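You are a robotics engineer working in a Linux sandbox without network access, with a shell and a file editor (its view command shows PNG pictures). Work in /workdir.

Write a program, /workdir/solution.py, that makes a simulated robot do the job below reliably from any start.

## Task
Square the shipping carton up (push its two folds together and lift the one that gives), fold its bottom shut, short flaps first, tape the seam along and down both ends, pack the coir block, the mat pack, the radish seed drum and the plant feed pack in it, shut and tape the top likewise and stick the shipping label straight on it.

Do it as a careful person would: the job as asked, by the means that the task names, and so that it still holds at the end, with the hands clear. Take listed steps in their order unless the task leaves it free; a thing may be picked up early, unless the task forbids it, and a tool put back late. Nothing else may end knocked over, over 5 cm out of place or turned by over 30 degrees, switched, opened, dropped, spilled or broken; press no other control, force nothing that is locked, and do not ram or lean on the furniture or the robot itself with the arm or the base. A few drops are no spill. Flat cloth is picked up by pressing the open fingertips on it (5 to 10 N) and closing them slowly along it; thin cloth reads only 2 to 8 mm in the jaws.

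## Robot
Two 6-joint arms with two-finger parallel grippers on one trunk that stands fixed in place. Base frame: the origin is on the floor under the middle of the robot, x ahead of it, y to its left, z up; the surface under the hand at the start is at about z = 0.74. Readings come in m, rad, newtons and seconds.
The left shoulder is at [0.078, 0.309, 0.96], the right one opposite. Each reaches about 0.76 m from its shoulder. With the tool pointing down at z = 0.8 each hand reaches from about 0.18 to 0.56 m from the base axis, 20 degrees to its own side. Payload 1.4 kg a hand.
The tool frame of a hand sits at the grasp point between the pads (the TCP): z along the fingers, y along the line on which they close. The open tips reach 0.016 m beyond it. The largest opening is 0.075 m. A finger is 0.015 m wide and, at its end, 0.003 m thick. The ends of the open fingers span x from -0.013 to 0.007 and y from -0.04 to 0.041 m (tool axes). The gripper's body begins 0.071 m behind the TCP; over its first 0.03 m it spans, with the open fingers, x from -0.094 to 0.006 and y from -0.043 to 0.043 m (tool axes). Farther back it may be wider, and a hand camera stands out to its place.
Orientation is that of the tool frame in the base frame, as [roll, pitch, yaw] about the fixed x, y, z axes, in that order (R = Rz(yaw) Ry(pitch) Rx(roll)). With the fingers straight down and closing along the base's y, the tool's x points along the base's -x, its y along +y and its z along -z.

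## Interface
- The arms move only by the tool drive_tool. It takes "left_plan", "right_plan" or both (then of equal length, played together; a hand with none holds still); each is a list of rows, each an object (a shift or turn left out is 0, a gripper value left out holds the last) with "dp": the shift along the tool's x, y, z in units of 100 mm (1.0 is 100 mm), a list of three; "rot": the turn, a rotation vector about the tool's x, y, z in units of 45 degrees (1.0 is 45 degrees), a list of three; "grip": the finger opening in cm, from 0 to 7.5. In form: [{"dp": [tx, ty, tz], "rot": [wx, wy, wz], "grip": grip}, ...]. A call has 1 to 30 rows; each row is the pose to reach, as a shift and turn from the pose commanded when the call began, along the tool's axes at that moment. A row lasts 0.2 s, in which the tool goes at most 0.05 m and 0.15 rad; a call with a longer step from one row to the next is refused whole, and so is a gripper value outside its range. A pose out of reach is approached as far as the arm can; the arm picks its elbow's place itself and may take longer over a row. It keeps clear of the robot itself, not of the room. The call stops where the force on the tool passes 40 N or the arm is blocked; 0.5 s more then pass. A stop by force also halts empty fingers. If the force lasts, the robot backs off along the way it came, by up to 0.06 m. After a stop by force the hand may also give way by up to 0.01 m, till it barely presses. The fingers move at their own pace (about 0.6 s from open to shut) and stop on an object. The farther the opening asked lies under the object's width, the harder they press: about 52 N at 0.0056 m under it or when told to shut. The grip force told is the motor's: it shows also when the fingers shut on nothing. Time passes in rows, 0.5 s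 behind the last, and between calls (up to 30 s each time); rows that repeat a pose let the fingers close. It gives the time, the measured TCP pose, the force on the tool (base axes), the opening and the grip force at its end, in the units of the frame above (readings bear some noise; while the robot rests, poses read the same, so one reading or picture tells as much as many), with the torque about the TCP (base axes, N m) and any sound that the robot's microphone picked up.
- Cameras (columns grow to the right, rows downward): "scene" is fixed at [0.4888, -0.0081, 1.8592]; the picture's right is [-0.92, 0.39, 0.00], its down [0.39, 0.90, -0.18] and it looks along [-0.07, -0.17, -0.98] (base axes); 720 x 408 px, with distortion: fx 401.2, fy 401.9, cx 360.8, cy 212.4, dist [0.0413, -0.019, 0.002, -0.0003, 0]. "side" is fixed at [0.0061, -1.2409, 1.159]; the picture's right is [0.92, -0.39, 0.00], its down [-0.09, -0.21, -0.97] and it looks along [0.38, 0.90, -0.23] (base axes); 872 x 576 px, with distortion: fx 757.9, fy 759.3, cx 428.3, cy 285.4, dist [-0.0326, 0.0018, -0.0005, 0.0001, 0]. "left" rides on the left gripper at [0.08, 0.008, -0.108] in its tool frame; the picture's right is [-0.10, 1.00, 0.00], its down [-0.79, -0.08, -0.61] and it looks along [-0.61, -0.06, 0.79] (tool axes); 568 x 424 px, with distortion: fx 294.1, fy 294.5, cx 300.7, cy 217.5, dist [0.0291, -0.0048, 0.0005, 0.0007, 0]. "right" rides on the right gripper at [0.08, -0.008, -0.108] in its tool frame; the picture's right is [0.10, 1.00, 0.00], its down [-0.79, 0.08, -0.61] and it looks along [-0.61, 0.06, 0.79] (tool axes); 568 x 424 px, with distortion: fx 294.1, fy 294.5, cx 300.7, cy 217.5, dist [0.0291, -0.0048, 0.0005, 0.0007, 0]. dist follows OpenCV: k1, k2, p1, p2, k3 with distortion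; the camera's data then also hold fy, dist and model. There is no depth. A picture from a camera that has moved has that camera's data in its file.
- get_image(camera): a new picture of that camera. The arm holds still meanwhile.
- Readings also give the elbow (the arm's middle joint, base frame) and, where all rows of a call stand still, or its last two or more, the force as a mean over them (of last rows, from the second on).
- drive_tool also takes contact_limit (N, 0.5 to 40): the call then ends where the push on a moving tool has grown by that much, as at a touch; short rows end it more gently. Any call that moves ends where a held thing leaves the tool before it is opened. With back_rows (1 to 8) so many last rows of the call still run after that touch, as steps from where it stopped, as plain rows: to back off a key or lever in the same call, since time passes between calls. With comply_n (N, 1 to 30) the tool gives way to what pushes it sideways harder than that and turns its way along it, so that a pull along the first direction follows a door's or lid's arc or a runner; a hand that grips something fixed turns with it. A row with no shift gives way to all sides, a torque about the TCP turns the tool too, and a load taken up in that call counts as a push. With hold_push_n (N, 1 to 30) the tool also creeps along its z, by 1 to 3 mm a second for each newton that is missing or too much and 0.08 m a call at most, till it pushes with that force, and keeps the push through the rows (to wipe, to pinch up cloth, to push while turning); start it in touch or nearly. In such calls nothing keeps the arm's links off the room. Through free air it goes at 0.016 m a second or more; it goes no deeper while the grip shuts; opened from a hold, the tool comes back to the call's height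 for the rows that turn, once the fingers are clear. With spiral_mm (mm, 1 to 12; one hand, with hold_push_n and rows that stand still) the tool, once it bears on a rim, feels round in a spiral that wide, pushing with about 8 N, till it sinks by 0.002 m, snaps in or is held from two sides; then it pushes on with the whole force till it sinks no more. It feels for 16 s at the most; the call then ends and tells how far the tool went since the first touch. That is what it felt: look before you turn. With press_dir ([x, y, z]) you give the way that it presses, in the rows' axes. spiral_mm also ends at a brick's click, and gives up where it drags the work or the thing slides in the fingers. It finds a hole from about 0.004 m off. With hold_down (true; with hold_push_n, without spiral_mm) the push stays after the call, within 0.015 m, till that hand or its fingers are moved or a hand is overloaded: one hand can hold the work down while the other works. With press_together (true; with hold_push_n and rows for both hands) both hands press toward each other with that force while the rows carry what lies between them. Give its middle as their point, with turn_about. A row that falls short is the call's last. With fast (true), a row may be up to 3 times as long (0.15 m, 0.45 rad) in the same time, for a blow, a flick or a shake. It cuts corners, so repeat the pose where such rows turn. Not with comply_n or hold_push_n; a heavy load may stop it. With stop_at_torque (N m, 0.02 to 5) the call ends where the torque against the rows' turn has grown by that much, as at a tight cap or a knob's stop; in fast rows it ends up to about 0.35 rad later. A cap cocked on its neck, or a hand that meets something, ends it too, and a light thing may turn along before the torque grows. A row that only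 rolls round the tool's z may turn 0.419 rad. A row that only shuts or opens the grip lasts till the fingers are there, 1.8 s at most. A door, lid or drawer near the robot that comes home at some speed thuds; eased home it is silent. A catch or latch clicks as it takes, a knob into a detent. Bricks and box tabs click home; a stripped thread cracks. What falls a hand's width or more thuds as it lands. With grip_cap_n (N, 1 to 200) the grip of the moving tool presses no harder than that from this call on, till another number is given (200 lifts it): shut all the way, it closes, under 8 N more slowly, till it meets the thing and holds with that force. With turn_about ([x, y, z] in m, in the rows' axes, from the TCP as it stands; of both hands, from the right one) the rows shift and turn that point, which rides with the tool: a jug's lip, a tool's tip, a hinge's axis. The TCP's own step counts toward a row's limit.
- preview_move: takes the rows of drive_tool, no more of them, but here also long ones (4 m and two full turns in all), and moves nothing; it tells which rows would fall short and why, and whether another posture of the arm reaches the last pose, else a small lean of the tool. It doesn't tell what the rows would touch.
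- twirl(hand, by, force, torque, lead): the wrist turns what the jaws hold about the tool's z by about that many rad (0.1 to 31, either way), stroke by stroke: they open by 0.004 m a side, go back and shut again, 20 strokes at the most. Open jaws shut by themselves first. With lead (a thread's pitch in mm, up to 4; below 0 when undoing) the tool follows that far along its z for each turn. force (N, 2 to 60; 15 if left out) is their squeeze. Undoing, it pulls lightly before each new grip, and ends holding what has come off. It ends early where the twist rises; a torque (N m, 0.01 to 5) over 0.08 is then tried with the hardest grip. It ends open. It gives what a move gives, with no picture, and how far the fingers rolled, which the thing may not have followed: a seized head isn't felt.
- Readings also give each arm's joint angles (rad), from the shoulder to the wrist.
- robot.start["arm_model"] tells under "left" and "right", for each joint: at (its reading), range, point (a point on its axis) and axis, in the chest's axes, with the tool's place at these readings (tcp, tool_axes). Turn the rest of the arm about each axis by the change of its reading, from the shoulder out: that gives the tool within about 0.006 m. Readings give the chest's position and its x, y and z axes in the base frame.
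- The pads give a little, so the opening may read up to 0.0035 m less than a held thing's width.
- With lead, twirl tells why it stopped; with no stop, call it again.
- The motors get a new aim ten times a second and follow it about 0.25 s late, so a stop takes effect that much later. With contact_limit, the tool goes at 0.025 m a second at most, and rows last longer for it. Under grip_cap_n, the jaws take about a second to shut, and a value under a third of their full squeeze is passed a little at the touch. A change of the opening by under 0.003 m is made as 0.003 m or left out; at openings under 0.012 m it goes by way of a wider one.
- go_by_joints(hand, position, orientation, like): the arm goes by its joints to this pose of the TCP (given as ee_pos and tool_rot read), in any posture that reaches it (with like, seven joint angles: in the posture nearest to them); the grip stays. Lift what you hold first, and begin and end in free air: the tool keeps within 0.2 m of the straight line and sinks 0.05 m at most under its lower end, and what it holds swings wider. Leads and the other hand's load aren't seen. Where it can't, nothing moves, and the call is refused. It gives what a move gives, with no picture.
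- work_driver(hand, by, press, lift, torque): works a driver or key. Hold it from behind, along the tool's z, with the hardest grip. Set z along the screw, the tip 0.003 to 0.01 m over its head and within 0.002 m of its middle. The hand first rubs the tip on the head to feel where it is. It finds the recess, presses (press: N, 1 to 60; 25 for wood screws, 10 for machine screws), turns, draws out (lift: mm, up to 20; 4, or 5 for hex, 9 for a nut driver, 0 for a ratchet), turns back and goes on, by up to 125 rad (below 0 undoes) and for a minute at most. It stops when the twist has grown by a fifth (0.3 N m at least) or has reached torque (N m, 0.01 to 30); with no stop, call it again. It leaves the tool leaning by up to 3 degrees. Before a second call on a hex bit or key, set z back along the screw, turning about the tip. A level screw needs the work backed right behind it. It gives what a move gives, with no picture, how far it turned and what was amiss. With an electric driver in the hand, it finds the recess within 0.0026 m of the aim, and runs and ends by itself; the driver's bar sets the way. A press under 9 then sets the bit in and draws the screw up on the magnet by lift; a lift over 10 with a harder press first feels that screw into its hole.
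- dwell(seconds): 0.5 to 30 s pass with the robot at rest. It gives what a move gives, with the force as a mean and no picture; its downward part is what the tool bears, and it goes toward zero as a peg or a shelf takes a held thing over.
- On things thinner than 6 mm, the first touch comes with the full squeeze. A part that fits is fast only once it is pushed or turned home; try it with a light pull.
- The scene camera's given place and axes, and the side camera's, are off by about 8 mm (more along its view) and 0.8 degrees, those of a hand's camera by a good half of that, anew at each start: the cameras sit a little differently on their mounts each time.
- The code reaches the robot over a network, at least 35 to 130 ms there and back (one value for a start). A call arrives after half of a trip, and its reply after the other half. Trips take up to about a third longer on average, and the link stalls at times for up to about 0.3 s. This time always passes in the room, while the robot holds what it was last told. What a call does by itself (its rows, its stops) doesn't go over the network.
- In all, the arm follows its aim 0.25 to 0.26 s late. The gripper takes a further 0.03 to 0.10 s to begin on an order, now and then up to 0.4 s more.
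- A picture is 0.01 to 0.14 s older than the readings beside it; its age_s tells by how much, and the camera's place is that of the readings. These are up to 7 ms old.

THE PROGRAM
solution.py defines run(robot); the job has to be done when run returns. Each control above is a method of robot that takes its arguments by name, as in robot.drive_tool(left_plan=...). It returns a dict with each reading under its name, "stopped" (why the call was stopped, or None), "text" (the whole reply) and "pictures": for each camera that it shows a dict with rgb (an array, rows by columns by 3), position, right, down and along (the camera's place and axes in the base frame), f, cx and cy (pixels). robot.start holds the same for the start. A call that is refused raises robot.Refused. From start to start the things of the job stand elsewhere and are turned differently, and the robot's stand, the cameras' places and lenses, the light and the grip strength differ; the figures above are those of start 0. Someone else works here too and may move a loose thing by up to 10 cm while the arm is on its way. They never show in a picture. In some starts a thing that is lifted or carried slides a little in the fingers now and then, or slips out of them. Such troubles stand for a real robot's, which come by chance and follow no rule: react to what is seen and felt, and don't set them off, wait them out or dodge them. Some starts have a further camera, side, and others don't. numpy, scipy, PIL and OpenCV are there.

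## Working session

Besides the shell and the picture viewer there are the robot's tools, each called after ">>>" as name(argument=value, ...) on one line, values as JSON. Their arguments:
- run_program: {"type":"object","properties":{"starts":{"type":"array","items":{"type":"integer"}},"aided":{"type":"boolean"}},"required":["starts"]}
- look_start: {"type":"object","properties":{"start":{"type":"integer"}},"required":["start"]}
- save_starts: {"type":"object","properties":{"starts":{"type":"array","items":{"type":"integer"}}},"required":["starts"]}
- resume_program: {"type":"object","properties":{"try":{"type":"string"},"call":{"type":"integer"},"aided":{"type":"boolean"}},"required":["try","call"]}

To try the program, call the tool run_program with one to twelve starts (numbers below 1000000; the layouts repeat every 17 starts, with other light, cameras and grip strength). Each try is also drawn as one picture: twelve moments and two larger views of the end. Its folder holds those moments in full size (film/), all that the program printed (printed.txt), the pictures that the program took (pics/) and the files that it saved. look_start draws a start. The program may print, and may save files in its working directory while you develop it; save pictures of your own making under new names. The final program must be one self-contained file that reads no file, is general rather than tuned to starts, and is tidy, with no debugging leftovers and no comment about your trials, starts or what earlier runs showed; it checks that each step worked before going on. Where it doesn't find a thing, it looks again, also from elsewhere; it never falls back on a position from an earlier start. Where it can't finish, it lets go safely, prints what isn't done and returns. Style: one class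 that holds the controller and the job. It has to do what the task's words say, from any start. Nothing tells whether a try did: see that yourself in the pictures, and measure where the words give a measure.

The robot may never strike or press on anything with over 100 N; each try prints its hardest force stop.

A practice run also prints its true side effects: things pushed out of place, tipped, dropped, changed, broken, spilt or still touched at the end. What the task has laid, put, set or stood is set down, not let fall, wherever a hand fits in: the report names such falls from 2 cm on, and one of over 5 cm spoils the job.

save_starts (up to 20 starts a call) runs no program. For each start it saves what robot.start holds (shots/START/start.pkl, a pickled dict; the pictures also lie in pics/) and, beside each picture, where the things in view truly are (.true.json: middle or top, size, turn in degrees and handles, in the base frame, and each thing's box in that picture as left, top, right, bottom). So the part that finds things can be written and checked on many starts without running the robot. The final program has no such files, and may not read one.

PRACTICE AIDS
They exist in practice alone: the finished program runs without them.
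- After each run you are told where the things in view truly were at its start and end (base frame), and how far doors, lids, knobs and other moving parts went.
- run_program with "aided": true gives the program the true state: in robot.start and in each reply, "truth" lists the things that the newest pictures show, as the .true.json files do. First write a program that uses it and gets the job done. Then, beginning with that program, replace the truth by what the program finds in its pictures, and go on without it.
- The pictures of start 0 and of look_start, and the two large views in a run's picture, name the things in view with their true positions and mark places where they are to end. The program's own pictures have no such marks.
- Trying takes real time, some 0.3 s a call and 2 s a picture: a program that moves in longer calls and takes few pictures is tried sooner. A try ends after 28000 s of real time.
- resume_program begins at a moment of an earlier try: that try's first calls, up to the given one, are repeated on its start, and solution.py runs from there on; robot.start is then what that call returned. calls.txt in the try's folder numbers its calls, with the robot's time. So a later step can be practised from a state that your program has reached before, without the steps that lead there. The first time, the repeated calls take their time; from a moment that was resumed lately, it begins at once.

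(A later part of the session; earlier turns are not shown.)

```bash
cd /workdir && wc -l src/*.py && cat mk fin
```

```text
   218 src/00_geometry.py
    85 src/10_shapes.py
   135 src/20_vision.py
   159 src/25_looks.py
   353 src/30_control.py
   122 src/40_look.py
   209 src/50_find.py
   302 src/60_carton.py
   189 src/70_tape.py
   175 src/75_goods.py
    96 src/78_label.py
   180 src/80_job.py
     4 src/90_run.py
  2227 total
#!/bin/bash
# mk STARTS|- job files : builds the dev solution.py and dry-runs it
cd /workdir; cat src/[0-8]*.py > lib.py; cat lib.py dev.py ${@:2} > solution.py; [ $1 = - ] && python3 -m py_compile solution.py || ./dry.py $1 2>&1 | tail -${TAIL:-6}
#!/bin/bash
# builds the final solution.py
cd /workdir; cat src/*.py | grep -vE '^\s*(log\(|self\.pic\(|self\.lab\(|self\.mark\()' > solution.py; python3 -m py_compile solution.py; wc solution.py
```

```bash
cd /workdir && cat src/70_tape.py
```

```text
    # ------------------------------------------------------------ taping

    def take_gun(self, grasp, skew=0):
        def way_to(gun):
            return Way(gun.p + gun.R @ grasp.p, gun.R @ rot(Z, skew) @ grasp.R)

        self.travel(right=self.raised("right", way_to(self.things["gun"])._replace(grip=0.06), 0.06))
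        gun = self.confirm("gun", "right")
        self.move(0.06, right=way_to(gun))
        self.grasp("right", "gun", grasp, 0.022)
        self.gun_home = self.gun_home or gun
        self.bear_gun(grasp)
        self.move(0.08, right=self.raised("right", way_to(gun), 0.05))

    def bear_gun(self, grasp):
        arm = self.arms["right"]
        arm.held = np.c_[(GUN_BALLS[:, :3] - grasp.p) @ grasp.R, GUN_BALLS[:, 3]]
        arm.weight, arm.weight_at, arm.contact = 4.6, (vec(0.11, 0.015, 0) - grasp.p) @ grasp.R, (ROLLER - grasp.p) @ grasp.R

    def plain_grasp(self, place):
        """A grasp of the gun's handle that serves where it lies and at a place. Closing askew, the pads turn the gun square."""
        gun = self.things["gun"]
        tilt, flip, skew, along = grid(range(-20, 66, 5), (0, 180), range(-30, 31, 10), (0.015, -0.02))
        holds, turns = leaning(flip, tilt, flip), np.stack([gun.R @ rot(Z, skew), [place.R] * len(skew)], 1)
        p = vec(gun.p, place.p) + along[:, None, None] * vec(gun.R[:, 0], place.R[:, 0])
        best = self.rate("right", p, turns @ holds[:, None], 0.06, (tilt / 50) ** 2 + np.abs(skew) / 5 + 3 * (along < 0) + flip / 90,
                         ("table",), ("gun", "arm", *GOODS), [solid(gun)[1:], solid(place)[1:]], 0.012, 0.2)[0]
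        return changed(best, place=place, hold=Way(along[best.index] * X, holds[best.index]), skew=skew[best.index])

    def plan_parking(self):
        """A place for the gun, clear of the work, where the hand can take it from the roller's side. It may lie there already."""
        gun = self.things["gun"]
        self.zones.pop("gun", None)
        x, y, yaw = grid(np.arange(0.1, 0.6, 0.02), np.arange(-0.8, -0.2, 0.02), range(-40, 120, 10))
        p, R = np.vstack([gun.p, np.c_[x, y, 0 * x + gun.p[2]]]), np.vstack([[gun.R], rot(Z, yaw)])
        q, room = true_inverse(p + R @ WORKING_GRASP.p, R @ WORKING_GRASP.R, "right", self.arms["right"].error)
        keep = np.flatnonzero((room > 0.06) & (q[:, 5] > 0))
        p, R = p[keep], R[keep]
        centres, radii = p[:, None] + GUN_BALLS[:, :3] @ np.swapaxes(R, 1, 2), GUN_BALLS[:, 3]
        gap = (np.minimum(self.free_room(centres, ("gun", *GOODS)), self.zone_gap(centres)) - radii).min(1)
        crowd = sum((norm(centres - self.things[name].p) < 0.1).any(1) for name in GOODS if name in self.things)
        cost = 6 * np.maximum(1 - gap / 0.025, 0) ** 2 + 0.3 * crowd + 3 * norm(p - gun.p + 0.1 * (R - gun.R)[..., 0]) + 4 * (keep > 0)
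        best = self.rate("right", (p + R @ WORKING_GRASP.p)[:, None], (R @ WORKING_GRASP.R)[:, None], 0.06, cost,
                         ("table",), ("gun", "carton", "arm", *GOODS))[0]
        log('   park', keep[best.index] > 0, p[best.index], heading(R[best.index, :, 0]), gap[best.index], best.room, best.gap)
        place = changed(gun, p=p[best.index], R=R[best.index]) if keep[best.index] else gun
        self.zones["gun"] = Record(boxes=solid(place), balls=vec(*[(*at.p + 0.03 * at.R[:, 0], 0.04) for at in (gun, place)]))
        return place

    def shift_gun(self, place):
        """Lays the gun down at a place or, if no one grasp will do for that, as nearly so as one will."""
        gun = self.things["gun"]
        stops = [changed(place, p=place.p + part * (gun.p - place.p), R=rot(Z, turn) @ place.R)
                 for turn, part in product(sorted(range(-165, 181, 15), key=abs), (0, 0.3, 0.6))]
        stops = [stop for stop in stops if min(self.free_room(stop.p + GUN_BALLS[:, :3] @ stop.R.T, ("gun",)) - GUN_BALLS[:, 3]) > 0.012]
        best = cheapest(self.plain_grasp, [place] + stops, 12)
        log('   shift gun', best.place is place, best.place.p, heading(best.place.R[:, 0]), best.hold.R[:, 2], best.skew, best.cost, best.room, best.gap)
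        self.take_gun(best.hold, best.skew)
        self.put_down("right", best.place)

    def gun_at(self, point, lean, push=ZERO):
        """The hand's pose that has the roller's axis at a point in the lid's axes and the handle leaning ahead."""
        lid = self.lid()
        R = lid.R @ rot(Y, -lean) @ np.column_stack([-Z, X, -Y]) @ WORKING_GRASP.R
        return Way(lid.at(*point) - self.roller_arm(R, lid.R @ push), R, None, lid.R @ push)

    def guide_gun(self, speed, *ways):
        """Moves the gun, while the left hand holds the carton down and pushes it back against the roller."""
        hold = self.aim("left")
        self.move(speed, right=list(ways), left=[hold._replace(push=vec(*-0.45 * way.push[:2], hold.push[2])) for way in ways])

    def roller_arm(self, R, push):
        """From the tool to the roller. The gun yields in the fingers as it pushes."""
        arm = R @ self.arms["right"].contact
        return arm - np.cross(np.cross(arm, push), arm) / GRASP_STIFFNESS

    def roller(self):
        lid, pose = self.lid(), self.pose("right")
        return (pose.p + self.roller_arm(pose.R, self.arms["right"].push) - lid.p) @ lid.R

    def correct_roller(self, error):
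        """Notes that the roller lies so far, in the lid's axes, from where the grasp should have put it."""
        self.arms["right"].contact = self.arms["right"].contact + self.lid().R @ error @ self.pose("right").R

    def sight_roller(self):
        """Shows the roller to the left hand's camera, which looks along the seam, to learn where it truly is."""
        if self.rehearsal:
            return
        empty, lid = self.look("left"), self.lid()
        self.travel(right=self.gun_at((0.145, 0, 0.06), 12))
        self.settle("right")
        change = np.subtract(*(tints(cv2.GaussianBlur(view.rgb, (3, 3), 0.8)) for view in (self.look("left"), empty)))
        y, z = np.mgrid[-60:61, -50:26] / 1000
        pixels = project(empty, lid.p + (self.roller() + np.dstack([0 * y, y, z])) @ lid.R.T)
        roller = np.pad(np.ones((51, 10)), ((8, 8), (9, 0)))
        new = sample(np.minimum(norm(change * np.float32((0.8, 2, 2))), 1) * empty.open, pixels)
        score = cv2.filter2D(new, -1, roller / roller.sum() - (1 - roller) / (1 - roller).sum())
        error = vec(0, y.flat[score.argmax()], z.flat[score.argmax()] + ROLLER_RADIUS)
        log('   check roller', error, score.max())
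        if score.max() < 0.3 or norm(error) > 0.035:
            raise Trouble("the roller is not where it should be")
        self.correct_roller(error)

    def roller_miss(self, at, trust=0.004):
        """How far the pressing roller is from a point of its track. It rests on the card, so a miss in that way is an error of the readings."""
        point, _, inward, _ = tape_track(at)
        if not self.rehearsal:
            self.correct_roller(np.clip((point - self.roller()) @ inward, -trust, trust) * inward)
        miss = point - self.roller()
        if abs(miss @ inward) > 0.015:
            raise Trouble("the roller has left its track")
        return miss - (miss @ inward) * inward

    def land_roller(self, start, at):
        """Lifts the roller and sets it down lightly elsewhere on its track. Pressed round a corner, the soft arm would jump off."""
        point, _, inward, lean = tape_track(at)
        self.guide_gun(0.06, *[self.gun_at(p - 0.011 * way, leans) for p, _, way, leans in map(tape_track, np.linspace(start, at, 6))])
        for _ in range(3):
            miss = point - self.roller()
            log('   hover', miss)
            if norm(miss - (miss @ inward) * inward) < 0.004:
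                break
            self.settle("right")
        self.guide_gun(0.04, self.gun_at(point + 0.008 * inward, lean, 1.8 * inward))
        log('   landed', self.roller())
        self.roller_miss(at, 0.01)

    def roll_tape(self, at, until):
        """Presses the roller along a straight part of its track; harder, if the tape is not heard to unroll. Tells all that was heard."""
        def press(target):
            nonlocal extra
            point, ahead, inward, lean = tape_track(target)
            self.guide_gun(0.05, self.gun_at(point, lean, (target > at) * 0.7 * ahead + (self.tape_force - 1.5 * inward[2]) * inward + extra))
            miss = self.roller_miss(target)
            extra = np.clip(extra + vec(35, 70, 70) * miss, -4, 4)
            log('   roll', target, self.roller(), extra.round(1), mm((self.arms['right'].contact @ WORKING_GRASP.R.T + WORKING_GRASP.p - ROLLER)), self.heard)
            return target - max(0, miss @ ahead - 0.004)

        extra, laid, heard, self.heard = ZERO, at, "", ""
        press(at)
        for _ in range(16):
            heard, self.heard = heard + self.heard, ""
            at = press(min(at + np.clip((until - at) / 2, 0.014, 0.024), until))
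            if "rip" in self.heard or self.tape_force > 9 or self.rehearsal:
                laid = at
            if at > laid + 0.021:
                self.tape_force, at = self.tape_force + 1, press(laid)
            elif at > until - 0.003:
                return heard + self.heard
        raise Trouble("the tape gun does not move on")

    def lift_off(self, hand, height=0.03):
        aim = self.aim(hand)
        self.move(0.06, **{hand: [Way(aim.p, aim.R), Way(aim.p + height * Z, aim.R)]})

    def tape_seam(self):
        """Lays a strip up the far wall, along the seam and down the near wall, and cuts it by leaning the gun back.

        Tells whether the strip was heard to unroll without tearing on the way.
        """
        lid = self.lid()
        self.move(0.08, right=self.gun_at((0.1, 0, 0.04), 0))
        self.land_roller(-0.085, -0.085)
        self.land_roller(-0.085, -0.172)
        heard = [self.roll_tape(-0.172, -0.136).replace("snap", "", 1)]
        self.land_roller(-0.136, -0.091)
        heard.append(self.roll_tape(-0.091, -0.04))
        self.lift_off("left", 0.02)
        R = leaning(lid.yaw - 90, 45, lid.yaw + 90)
        ways = [by_tip(lid.at(0, 0.058, 0.03), R, 0.07), by_tip(lid.at(0, 0.058, 0.004), R, 0.07, -20 * Z)]
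        above, aside = map(self.easer("left", ways, range(-10, 11, 5), range(-10, 41, 10)), ways)
        self.travel(left=above)
        self.move(0.05, left=aside)
        heard.append(self.roll_tape(-0.04, 0.091))
        self.land_roller(0.091, 0.143)
        heard.append(self.roll_tape(0.145, 0.161))
        self.roll_tape(0.161, 0.171)
        whole = all("rip" in sounds and "snap" not in sounds for sounds in heard)
        end, self.heard = tape_track(0.171)[0], ""
        for lean in (38, 30, 22, 14, 5, -5):
            blade = max(0, 0.023 * cos(lean) - 0.012 * sin(lean) - ROLLER_RADIUS)
            self.guide_gun(0.05, self.gun_at(end - blade * X, lean, 3 * X - Z))
            if self.rehearsal or "snap" in self.heard:
                break
        self.move(0.06, right=[self.gun_at(point, lean) for point in (end, end - 0.03 * X, (-0.15, 0, 0.05))])
        self.lift_off("left")
        log('   check tape', whole, lean, self.tape_force, *heard)
        return whole
```

```bash
cd /workdir && cat src/10_shapes.py && cat ends.py
```

```text
# ---------------------------------------------------------------- the things

LENGTH, WIDTH, HEIGHT, CARD, FLAP = 0.21, 0.15, 0.101, 0.0035, 0.0765
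WALLS = ("front", "right", "back", "left")
LONG, SHORT = WALLS[::2], WALLS[1::2]
GOODS = {"coir block": vec(0.085, 0.052, 0.032), "mat pack": vec(0.095, 0.05, 0.028),
         "radish seed drum": vec(0.05, 0.05, 0.044), "plant feed pack": vec(0.04, 0.04, 0.042)}
SLOTS = {"mat pack": (-0.066, -0.012), "coir block": (0.066, -0.015), "radish seed drum": (0, 0.028), "plant feed pack": (0, -0.034)}
ROLL, ROLLER, ROLLER_RADIUS = vec(0.125, 0.026, 0), vec(0.234, -0.034, 0), 0.012
GUN_BALLS = np.vstack([np.linspace((-0.05, 0, 0, 0.018), (0.06, 0, 0, 0.018), 4), (0.19, -0.01, 0, 0.029), (0.222, -0.028, 0, 0.028),
                       [(*ROLL + 0.03 * rot(Z, angle)[:, 0], 0.029) for angle in range(0, 360, 45)]])
WORKING_GRASP, GRASP_STIFFNESS = Way(0.035 * X, leaning(0, 10, 180)), 32
TABLE, LABEL, FEEDER = vec(0.7, 1.2), vec(0.114, 0.076), vec(0.118, 0.12, 0.075)


def carton_plates(carton):
    """Walls and flaps in the carton's axes: x along the seam, y from bottom to top, z from front to back.

    Each plate has its x along the crease, its y toward the top and its z outward.
    """
    lean = WIDTH * vec(cos(carton.angle), 0, sin(carton.angle))
    corners = np.array([ZERO, LENGTH * X, LENGTH * X + lean, lean]) - (LENGTH * X + lean) / 2
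    plates = {}
    for k, wall in enumerate(WALLS):
        a, b = corners[k], corners[(k + 1) % 4]
        axes = np.column_stack([unit(a - b), Y, np.cross(unit(a - b), Y)])
        middle, half = (a + b) / 2 + CARD / 2 * axes[:, 2], vec(norm(a - b) / 2, HEIGHT / 2 - 0.004 * (k % 2), CARD / 2)
        plates[wall] = Box(middle, half, axes)
        for end in (-1, 1):
            folded = axes @ rot(X, -end * carton.flaps.get((wall, end), 0))
            plates[wall, end] = Box(middle + end * (half[1] * Y + FLAP / 2 * folded[:, 1]),
                                    vec(half[0] - 0.003, FLAP / 2, CARD / 2), folded)
    return plates


def tape_track(at):
    """The roller's way up the far wall, along the seam and down the near wall, measured from the lid's middle.

    Gives the roller's axis, the way ahead, the way into the card and the lean of the gun's handle.
    """
    end, radius = 0.0985, 0.022
    bend = radius * np.pi / 2
    R = rot(Y, np.interp(at, (-end - bend, -end, end, end + bend), (90, 0, 0, -90)))
    point = radius * R[:, 2] - np.clip(at, -end, end) * X - (0.008 + max(abs(at) - end - bend, 0)) * Z
    return point, -R[:, 0], -R[:, 2], np.interp(at, (-0.02, end + 0.02), (-5, 45))


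def solid(thing):
    """Boxes that fill a thing. A carton has its origin in its middle, the gun in its handle, the rest on the table."""
    if thing.kind == "carton":
        boxes = carton_plates(thing).values()
        if thing.angle < 5:
            boxes = [Box(ZERO, vec((LENGTH + WIDTH) / 2, HEIGHT / 2 + FLAP, 0.006), EYE)]
    elif thing.kind == "gun":
        boxes = [Box(ZERO, vec(0.061, 0.011, 0.017), EYE), Box(ROLL, vec(0.05, 0.05, 0.029), EYE),
                 Box(vec(0.2, -0.02, 0), vec(0.048, 0.018, 0.029), rot(Z, -25))]
    elif thing.kind == "leaflet":
        boxes = [Box(vec(0.095, 0, 0.132), vec(0.163, 0.21, 0.004), rot(Y, -55)),
                 Box(vec(0.12, 0, 0.04), vec(0.075, 0.21, 0.04), EYE)]
    elif thing.kind == "feeder":
        boxes = [Box(0.0375 * Z, vec(0.06, 0.06, 0.0375), EYE), Box(vec(-0.07, 0, 0.075), vec(0.014, 0.038, 0.001), EYE)]
    else:
        boxes = [Box(thing.size[2] / 2 * Z, thing.size / 2, EYE)]
    return placed(boxes, thing.p, thing.R)


def changed(thing, **changes):
    return Record(**{**vars(thing), **changes})


def cheapest(plan, choices, enough=0):
    """The cheapest of the plans that can be made for the choices, or the first one that is cheap enough."""
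    plans, fault = [], Trouble("there is no room")
    for choice in choices:
        try:
            plans.append(plan(choice))
        except Trouble as trouble:
            fault = trouble
        if plans and plans[-1].cost < enough:
            break
    if not plans:
        raise fault
    return min(plans, key=lambda made: made.cost)
from off import *
ims=[]
for r in sorted(glob.glob('runs/'+sys.argv[1]+'*')):
    best={}
    for f in sorted(glob.glob(r+'/view*.pk')):
        v,st=pickle.loads(zlib.decompress(open(f,'rb').read()))
        if not st['taped']: continue
        c=st['things']['carton']; T=st['T']; P=dict(zip(carton_plates(c),placed(carton_plates(c).values(),c.p,c.R)))
        E=[norm(P[w].centre-T[n]['centre']) for w in WALLS for n in [w+' wall' if w!='front' else 'shipping carton'] if n in T and T[n]['n']>=max(t['n'] for t in T.values())-3]
        if not E or max(E)>0.012: continue
        for w in SHORT:
            n=unit(P[w].centre-c.p); d=v.p-P[w].centre
            a,b=np.mgrid[-60:61,-85:86]/1000; pts=P[w].centre+a[...,None]*-c.R[:,1]+b[...,None]*c.R[:,2]; px=project(v,pts)
            vis=sample(v.open.astype(np.float32),px)[:,55:115].mean(); sc=max(unit(d)@n,0)*vis**3/norm(d)**.5
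            k=(len(st['taped']),w if len(st['taped'])==1 else 'near' if n[0]<0 else 'far')
            if sc>best.get(k,(0,))[0]: best[k]=(sc,sample(v.rgb,px))
    if not best: continue
    for k in [(1,SHORT[0]),(1,SHORT[1]),(2,'near'),(2,'far')]:
        im=best[k][1].astype(np.float32) if k in best else np.zeros((121,171,3),np.float32); im=(im*130/max(np.median(im.max(2)),1)).clip(0,255).astype(np.uint8)
        cv2.putText(im,r.split('start')[1]+' '+str(k[0])+k[1],(2,12),0,0.4,(255,255,0),1); ims.append(im)
mont(ims,8,171)
```

```bash
cd /workdir && cat src/80_job.py src/90_run.py
```

```text
    # ------------------------------------------------------------ the job

    def squaring_steps(self, goal):
        for _ in range(2):
            if not np.allclose(np.c_[goal.p, goal.R], np.c_[self.things["carton"].p, self.things["carton"].R], atol=0.005):
                self.lay_out(goal)
        if goal.angle < 68:
            self.square_up()
        self.carry_carton(-1, self.work.spot, -90)

    def closing_steps(self, work):
        self.note("carton", Record(kind="carton", angle=88, flaps={}, p=vec(*work.spot, self.table_z + HEIGHT / 2 + FLAP), R=rot(Z, -90) @ rot(X, -90)))
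        for end in (-1, 1):
            self.fold_flaps()
            self.carry_carton(end, work.spot, work.yaw)
            if norm(self.things["carton"].p[:2] - work.spot) > 0.01:
                raise Trouble("the carton cannot be turned there")
            self.fold_flaps()
            self.stow("right")
            self.bear_gun(WORKING_GRASP)
            self.hold_flaps()
            self.tape_seam()
            self.unload("right")
            if end < 0:
                self.tumble(work)
                self.tumble(work)
                self.carry_carton(1, work.spot, -90)
        gun = self.things["gun"]
        gaps = [box_distance(gun.p + GUN_BALLS[:, :3] @ gun.R.T, box) - GUN_BALLS[:, 3] for box in solid(self.things["carton"])]
        self.rehearsal.gap = min(self.rehearsal.gap, np.min(gaps) - 0.015)

    def plan_work(self):
        """Chooses where and how turned the carton is to be closed, by going through the steps in thought."""
        choices = sorted(product((0.425, 0.41, 0.44), np.arange(-0.21, 0.1, 0.03), (0, -5, 5)),
                         key=lambda c: abs(c[0] - 0.425) + abs(c[1] + 0.025) + abs(c[2]) / 250)
        self.zones["work"] = best = cheapest(lambda work: self.rehearse(Packer.closing_steps, work),
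                                             [Record(spot=vec(x, y), yaw=np.clip(-21 + 100 * y, -36, -22) + turn) for x, y, turn in choices], 1.7)
        self.work = best.choice
        log('   work', self.work.spot, self.work.yaw, best.cost, best.room, best.gap, best.apart, best.why)

    def plan_squaring(self):
        """Chooses where to square the carton: where it lies if that will do, else as near there as may be."""
        carton = self.things["carton"]

        def effort(goal):
            return norm(goal.p - carton.p) / 0.2 + abs(wrap(heading(goal.R[:, 0]) - heading(carton.R[:, 0]))) / 60

        goals = [changed(carton, p=vec(x, side * y, carton.p[2]), R=rot(Z, side * yaw))
                 for x, y, yaw, side in product((0.34, 0.37, 0.4, 0.43, 0.46), np.arange(0, 0.3, 0.04), range(80, 121, 10), (-1, 1))]
        goals = [goal for goal in goals if all(self.inside_table(goal.p + np.outer((-0.22, 0, 0.22), goal.R[:, 0])) > (0.03, 0.07, 0.03))]
        goals = [carton] + sorted((goal for goal in goals if effort(goal) > 0.2), key=effort)[:200]
        bonus = 1.5 * self.tries["sliding the carton"] + 5 * (carton.angle > 5)
        self.zones["squaring"] = best = cheapest(lambda goal: self.rehearse(Packer.squaring_steps, goal, effort(goal) / 2 or -bonus), goals, 1)
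        log('   squaring', best.choice.p, heading(best.choice.R[:, 0]), effort(best.choice), best.cost, best.room, best.gap, best.apart, best.why)
        return best.choice

    def tape(self):
        """Presses the long flaps down and tapes the seam."""
        self.take_gun(WORKING_GRASP)
        self.hold_flaps()
        if self.tape_seam():
            self.taped.add(self.lid().end)
        self.stow("left", outward=20)
        self.put_down("right", self.arms["right"].load.thing)

    def next_step(self):
        """What has to be done now, going by what was last seen: its name, the method and its arguments."""
        carton, gun, end = self.things["carton"], self.things["gun"], 1 if self.taped else -1
        part = "top" if end > 0 else "bottom"

        def angles(walls):
            return [carton.flaps.get((wall, end), 0) for wall in walls]

        def folded(walls):
            return min(angles(walls)) > (35 if walls is LONG else 66)

        if len(self.taped) < 2:
            self.zones.pop("squaring", None)
            lying = abs(carton.R[2, 2]) > 0.5 and not self.taped
            goal = self.plan_squaring() if lying else carton
            parking = self.plan_parking()
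            for name in self.in_the_way():
                return f"moving the {name} aside", self.relocate, name
            if parking is not gun:
                return "laying the tape gun ready", self.shift_gun, parking
            if goal is not carton:
                return "sliding the carton", self.lay_out, goal
            if lying and carton.angle < 68:
                return "squaring the carton", self.square_up, self.tries["squaring the carton"] % 3 != 1
            if end * carton.R[2, 1] < 0.5 and abs(carton.R[2, 2]) < 0.5:
                task = f"tipping the carton onto its {'end' if abs(carton.R[2, 1]) > 0.5 else 'bottom'}"
                return task, self.tumble, self.work, 90, (0, 4, -4, 7, -7)[self.tries[task] % 5]
            yaw = self.work.yaw if folded(SHORT) else -90
            astray = norm(carton.p[:2] - self.work.spot) / 0.012 + abs(wrap(heading(carton.R[:, 0]) - yaw, 180)) / 6
            if folded(LONG) and astray > 4:
                return "setting the carton straight", self.tumble, self.work, 0
            if end * carton.R[2, 1] < 0.5 or astray > (2.5 if folded(SHORT) and not folded(LONG) else 4):
                return f"standing the carton {part} up at {yaw:.0f} degrees", self.carry_carton, end, self.work.spot, yaw
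            if max(angles(LONG)) > 7 + 2 * self.tries[f"opening the {part}"] and min(angles(SHORT)) < 15:
                return f"opening the {part}", self.spread_flaps
            for name in SLOTS:
                if end > 0 and name in self.things:
                    self.zones.clear()
                    return f"packing the {name}", self.pack, name
            if not folded(LONG):
                return f"folding the {part}'s {'long' if folded(SHORT) else 'short'} flaps", self.fold_flaps
            return f"taping the {part}", self.tape
        if norm(gun.p - self.gun_home.p) > 0.02 or gun.R[:, 0] @ self.gun_home.R[:, 0] < cos(8):
            return "putting the tape gun back", self.shift_gun, self.gun_home
        if not self.label:
            return "sticking the label on", self.stick_label
        return None

    def recover(self):
        """After a step has gone wrong: puts back what is still held, lets go of the carton and backs away."""
        for hand, arm in sorted(self.arms.items(), key=lambda item: not item[1].load):
            pose = self.pose(hand)
            if arm.load and self.gap(hand) < arm.load.width - 0.012:
                self.missed = arm.load.thing.kind
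                self.fallen.add(self.missed)
                self.release(hand, changed(arm.load.thing, p=vec(*pose.p[:2], arm.load.thing.p[2])), 0.03)
            with suppress(Trouble):
                self.move(0.06, **{one: self.pose(one) for one in ([hand] if arm.load else SIDE)})
                if not arm.load:
                    self.unload(hand)
                    self.set_grip(hand, max(self.gap(hand), 0.015))
                self.move(0.06, **{hand: self.raised(hand, pose, 0.04)})
            if not arm.in_step:
                self.resync(hand)
            if arm.load:
                self.put_down(hand, arm.load.thing)
        self.stow(*sorted(SIDE, key=lambda hand: -self.aim(hand).p[2]), outward=20)

    def do_job(self):
        try:
            self.persist("surveying the table", self.survey)
            self.mark('cal')
            self.plan_work()
            self.work_on()
            print("The carton is packed, taped and labelled.")
        except Exception as trouble:
            left = {"the bottom": -1 not in self.taped, **{f"packing the {name}": name not in self.packed for name in GOODS},
                    "the top": 1 not in self.taped, "the label": not self.label}
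            print(f"Stopped, because {trouble}. Not done: {', '.join(filter(left.get, left))}.")
            log('EXC', trouble, self.where(trouble))
        self.attempt("clearing the hands", self.stow, *SIDE)

    def persist(self, task, *step):
        if not any(self.attempt(task, *step) for _ in range(3)):
            raise Trouble(f"{task} does not work")

    def attempt(self, task, method, *arguments):
        """Does one step; tells whether it went through without trouble."""
        try:
            method(*arguments)
            return True
        except Exception as trouble:
            print(f"While {task}: {trouble}.")
            log('TROUBLE', trouble if isinstance(trouble, Trouble) else 'BUG ' + repr(trouble), self.where(trouble))
        for _ in range(3):
            self.seed += 1
            with suppress(Trouble):
                self.recover()
                break
        return False

    def work_on(self):
        while step := self.next_step():
            task, before = step[0], self.things["carton"]
            self.tries[task] += 1
            if self.tries[task] > 9:
                raise Trouble(f"{task} does not work")
            log('>>', task)
            self.attempt(*step)
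            self.persist("looking at the carton", self.observe, before)
            if self.missed:
                self.persist(f"looking for the {self.missed}", self.hunt, self.missed)
                self.missed = None
            self.mark(task)


def run(robot):
    Packer(robot).do_job()
```

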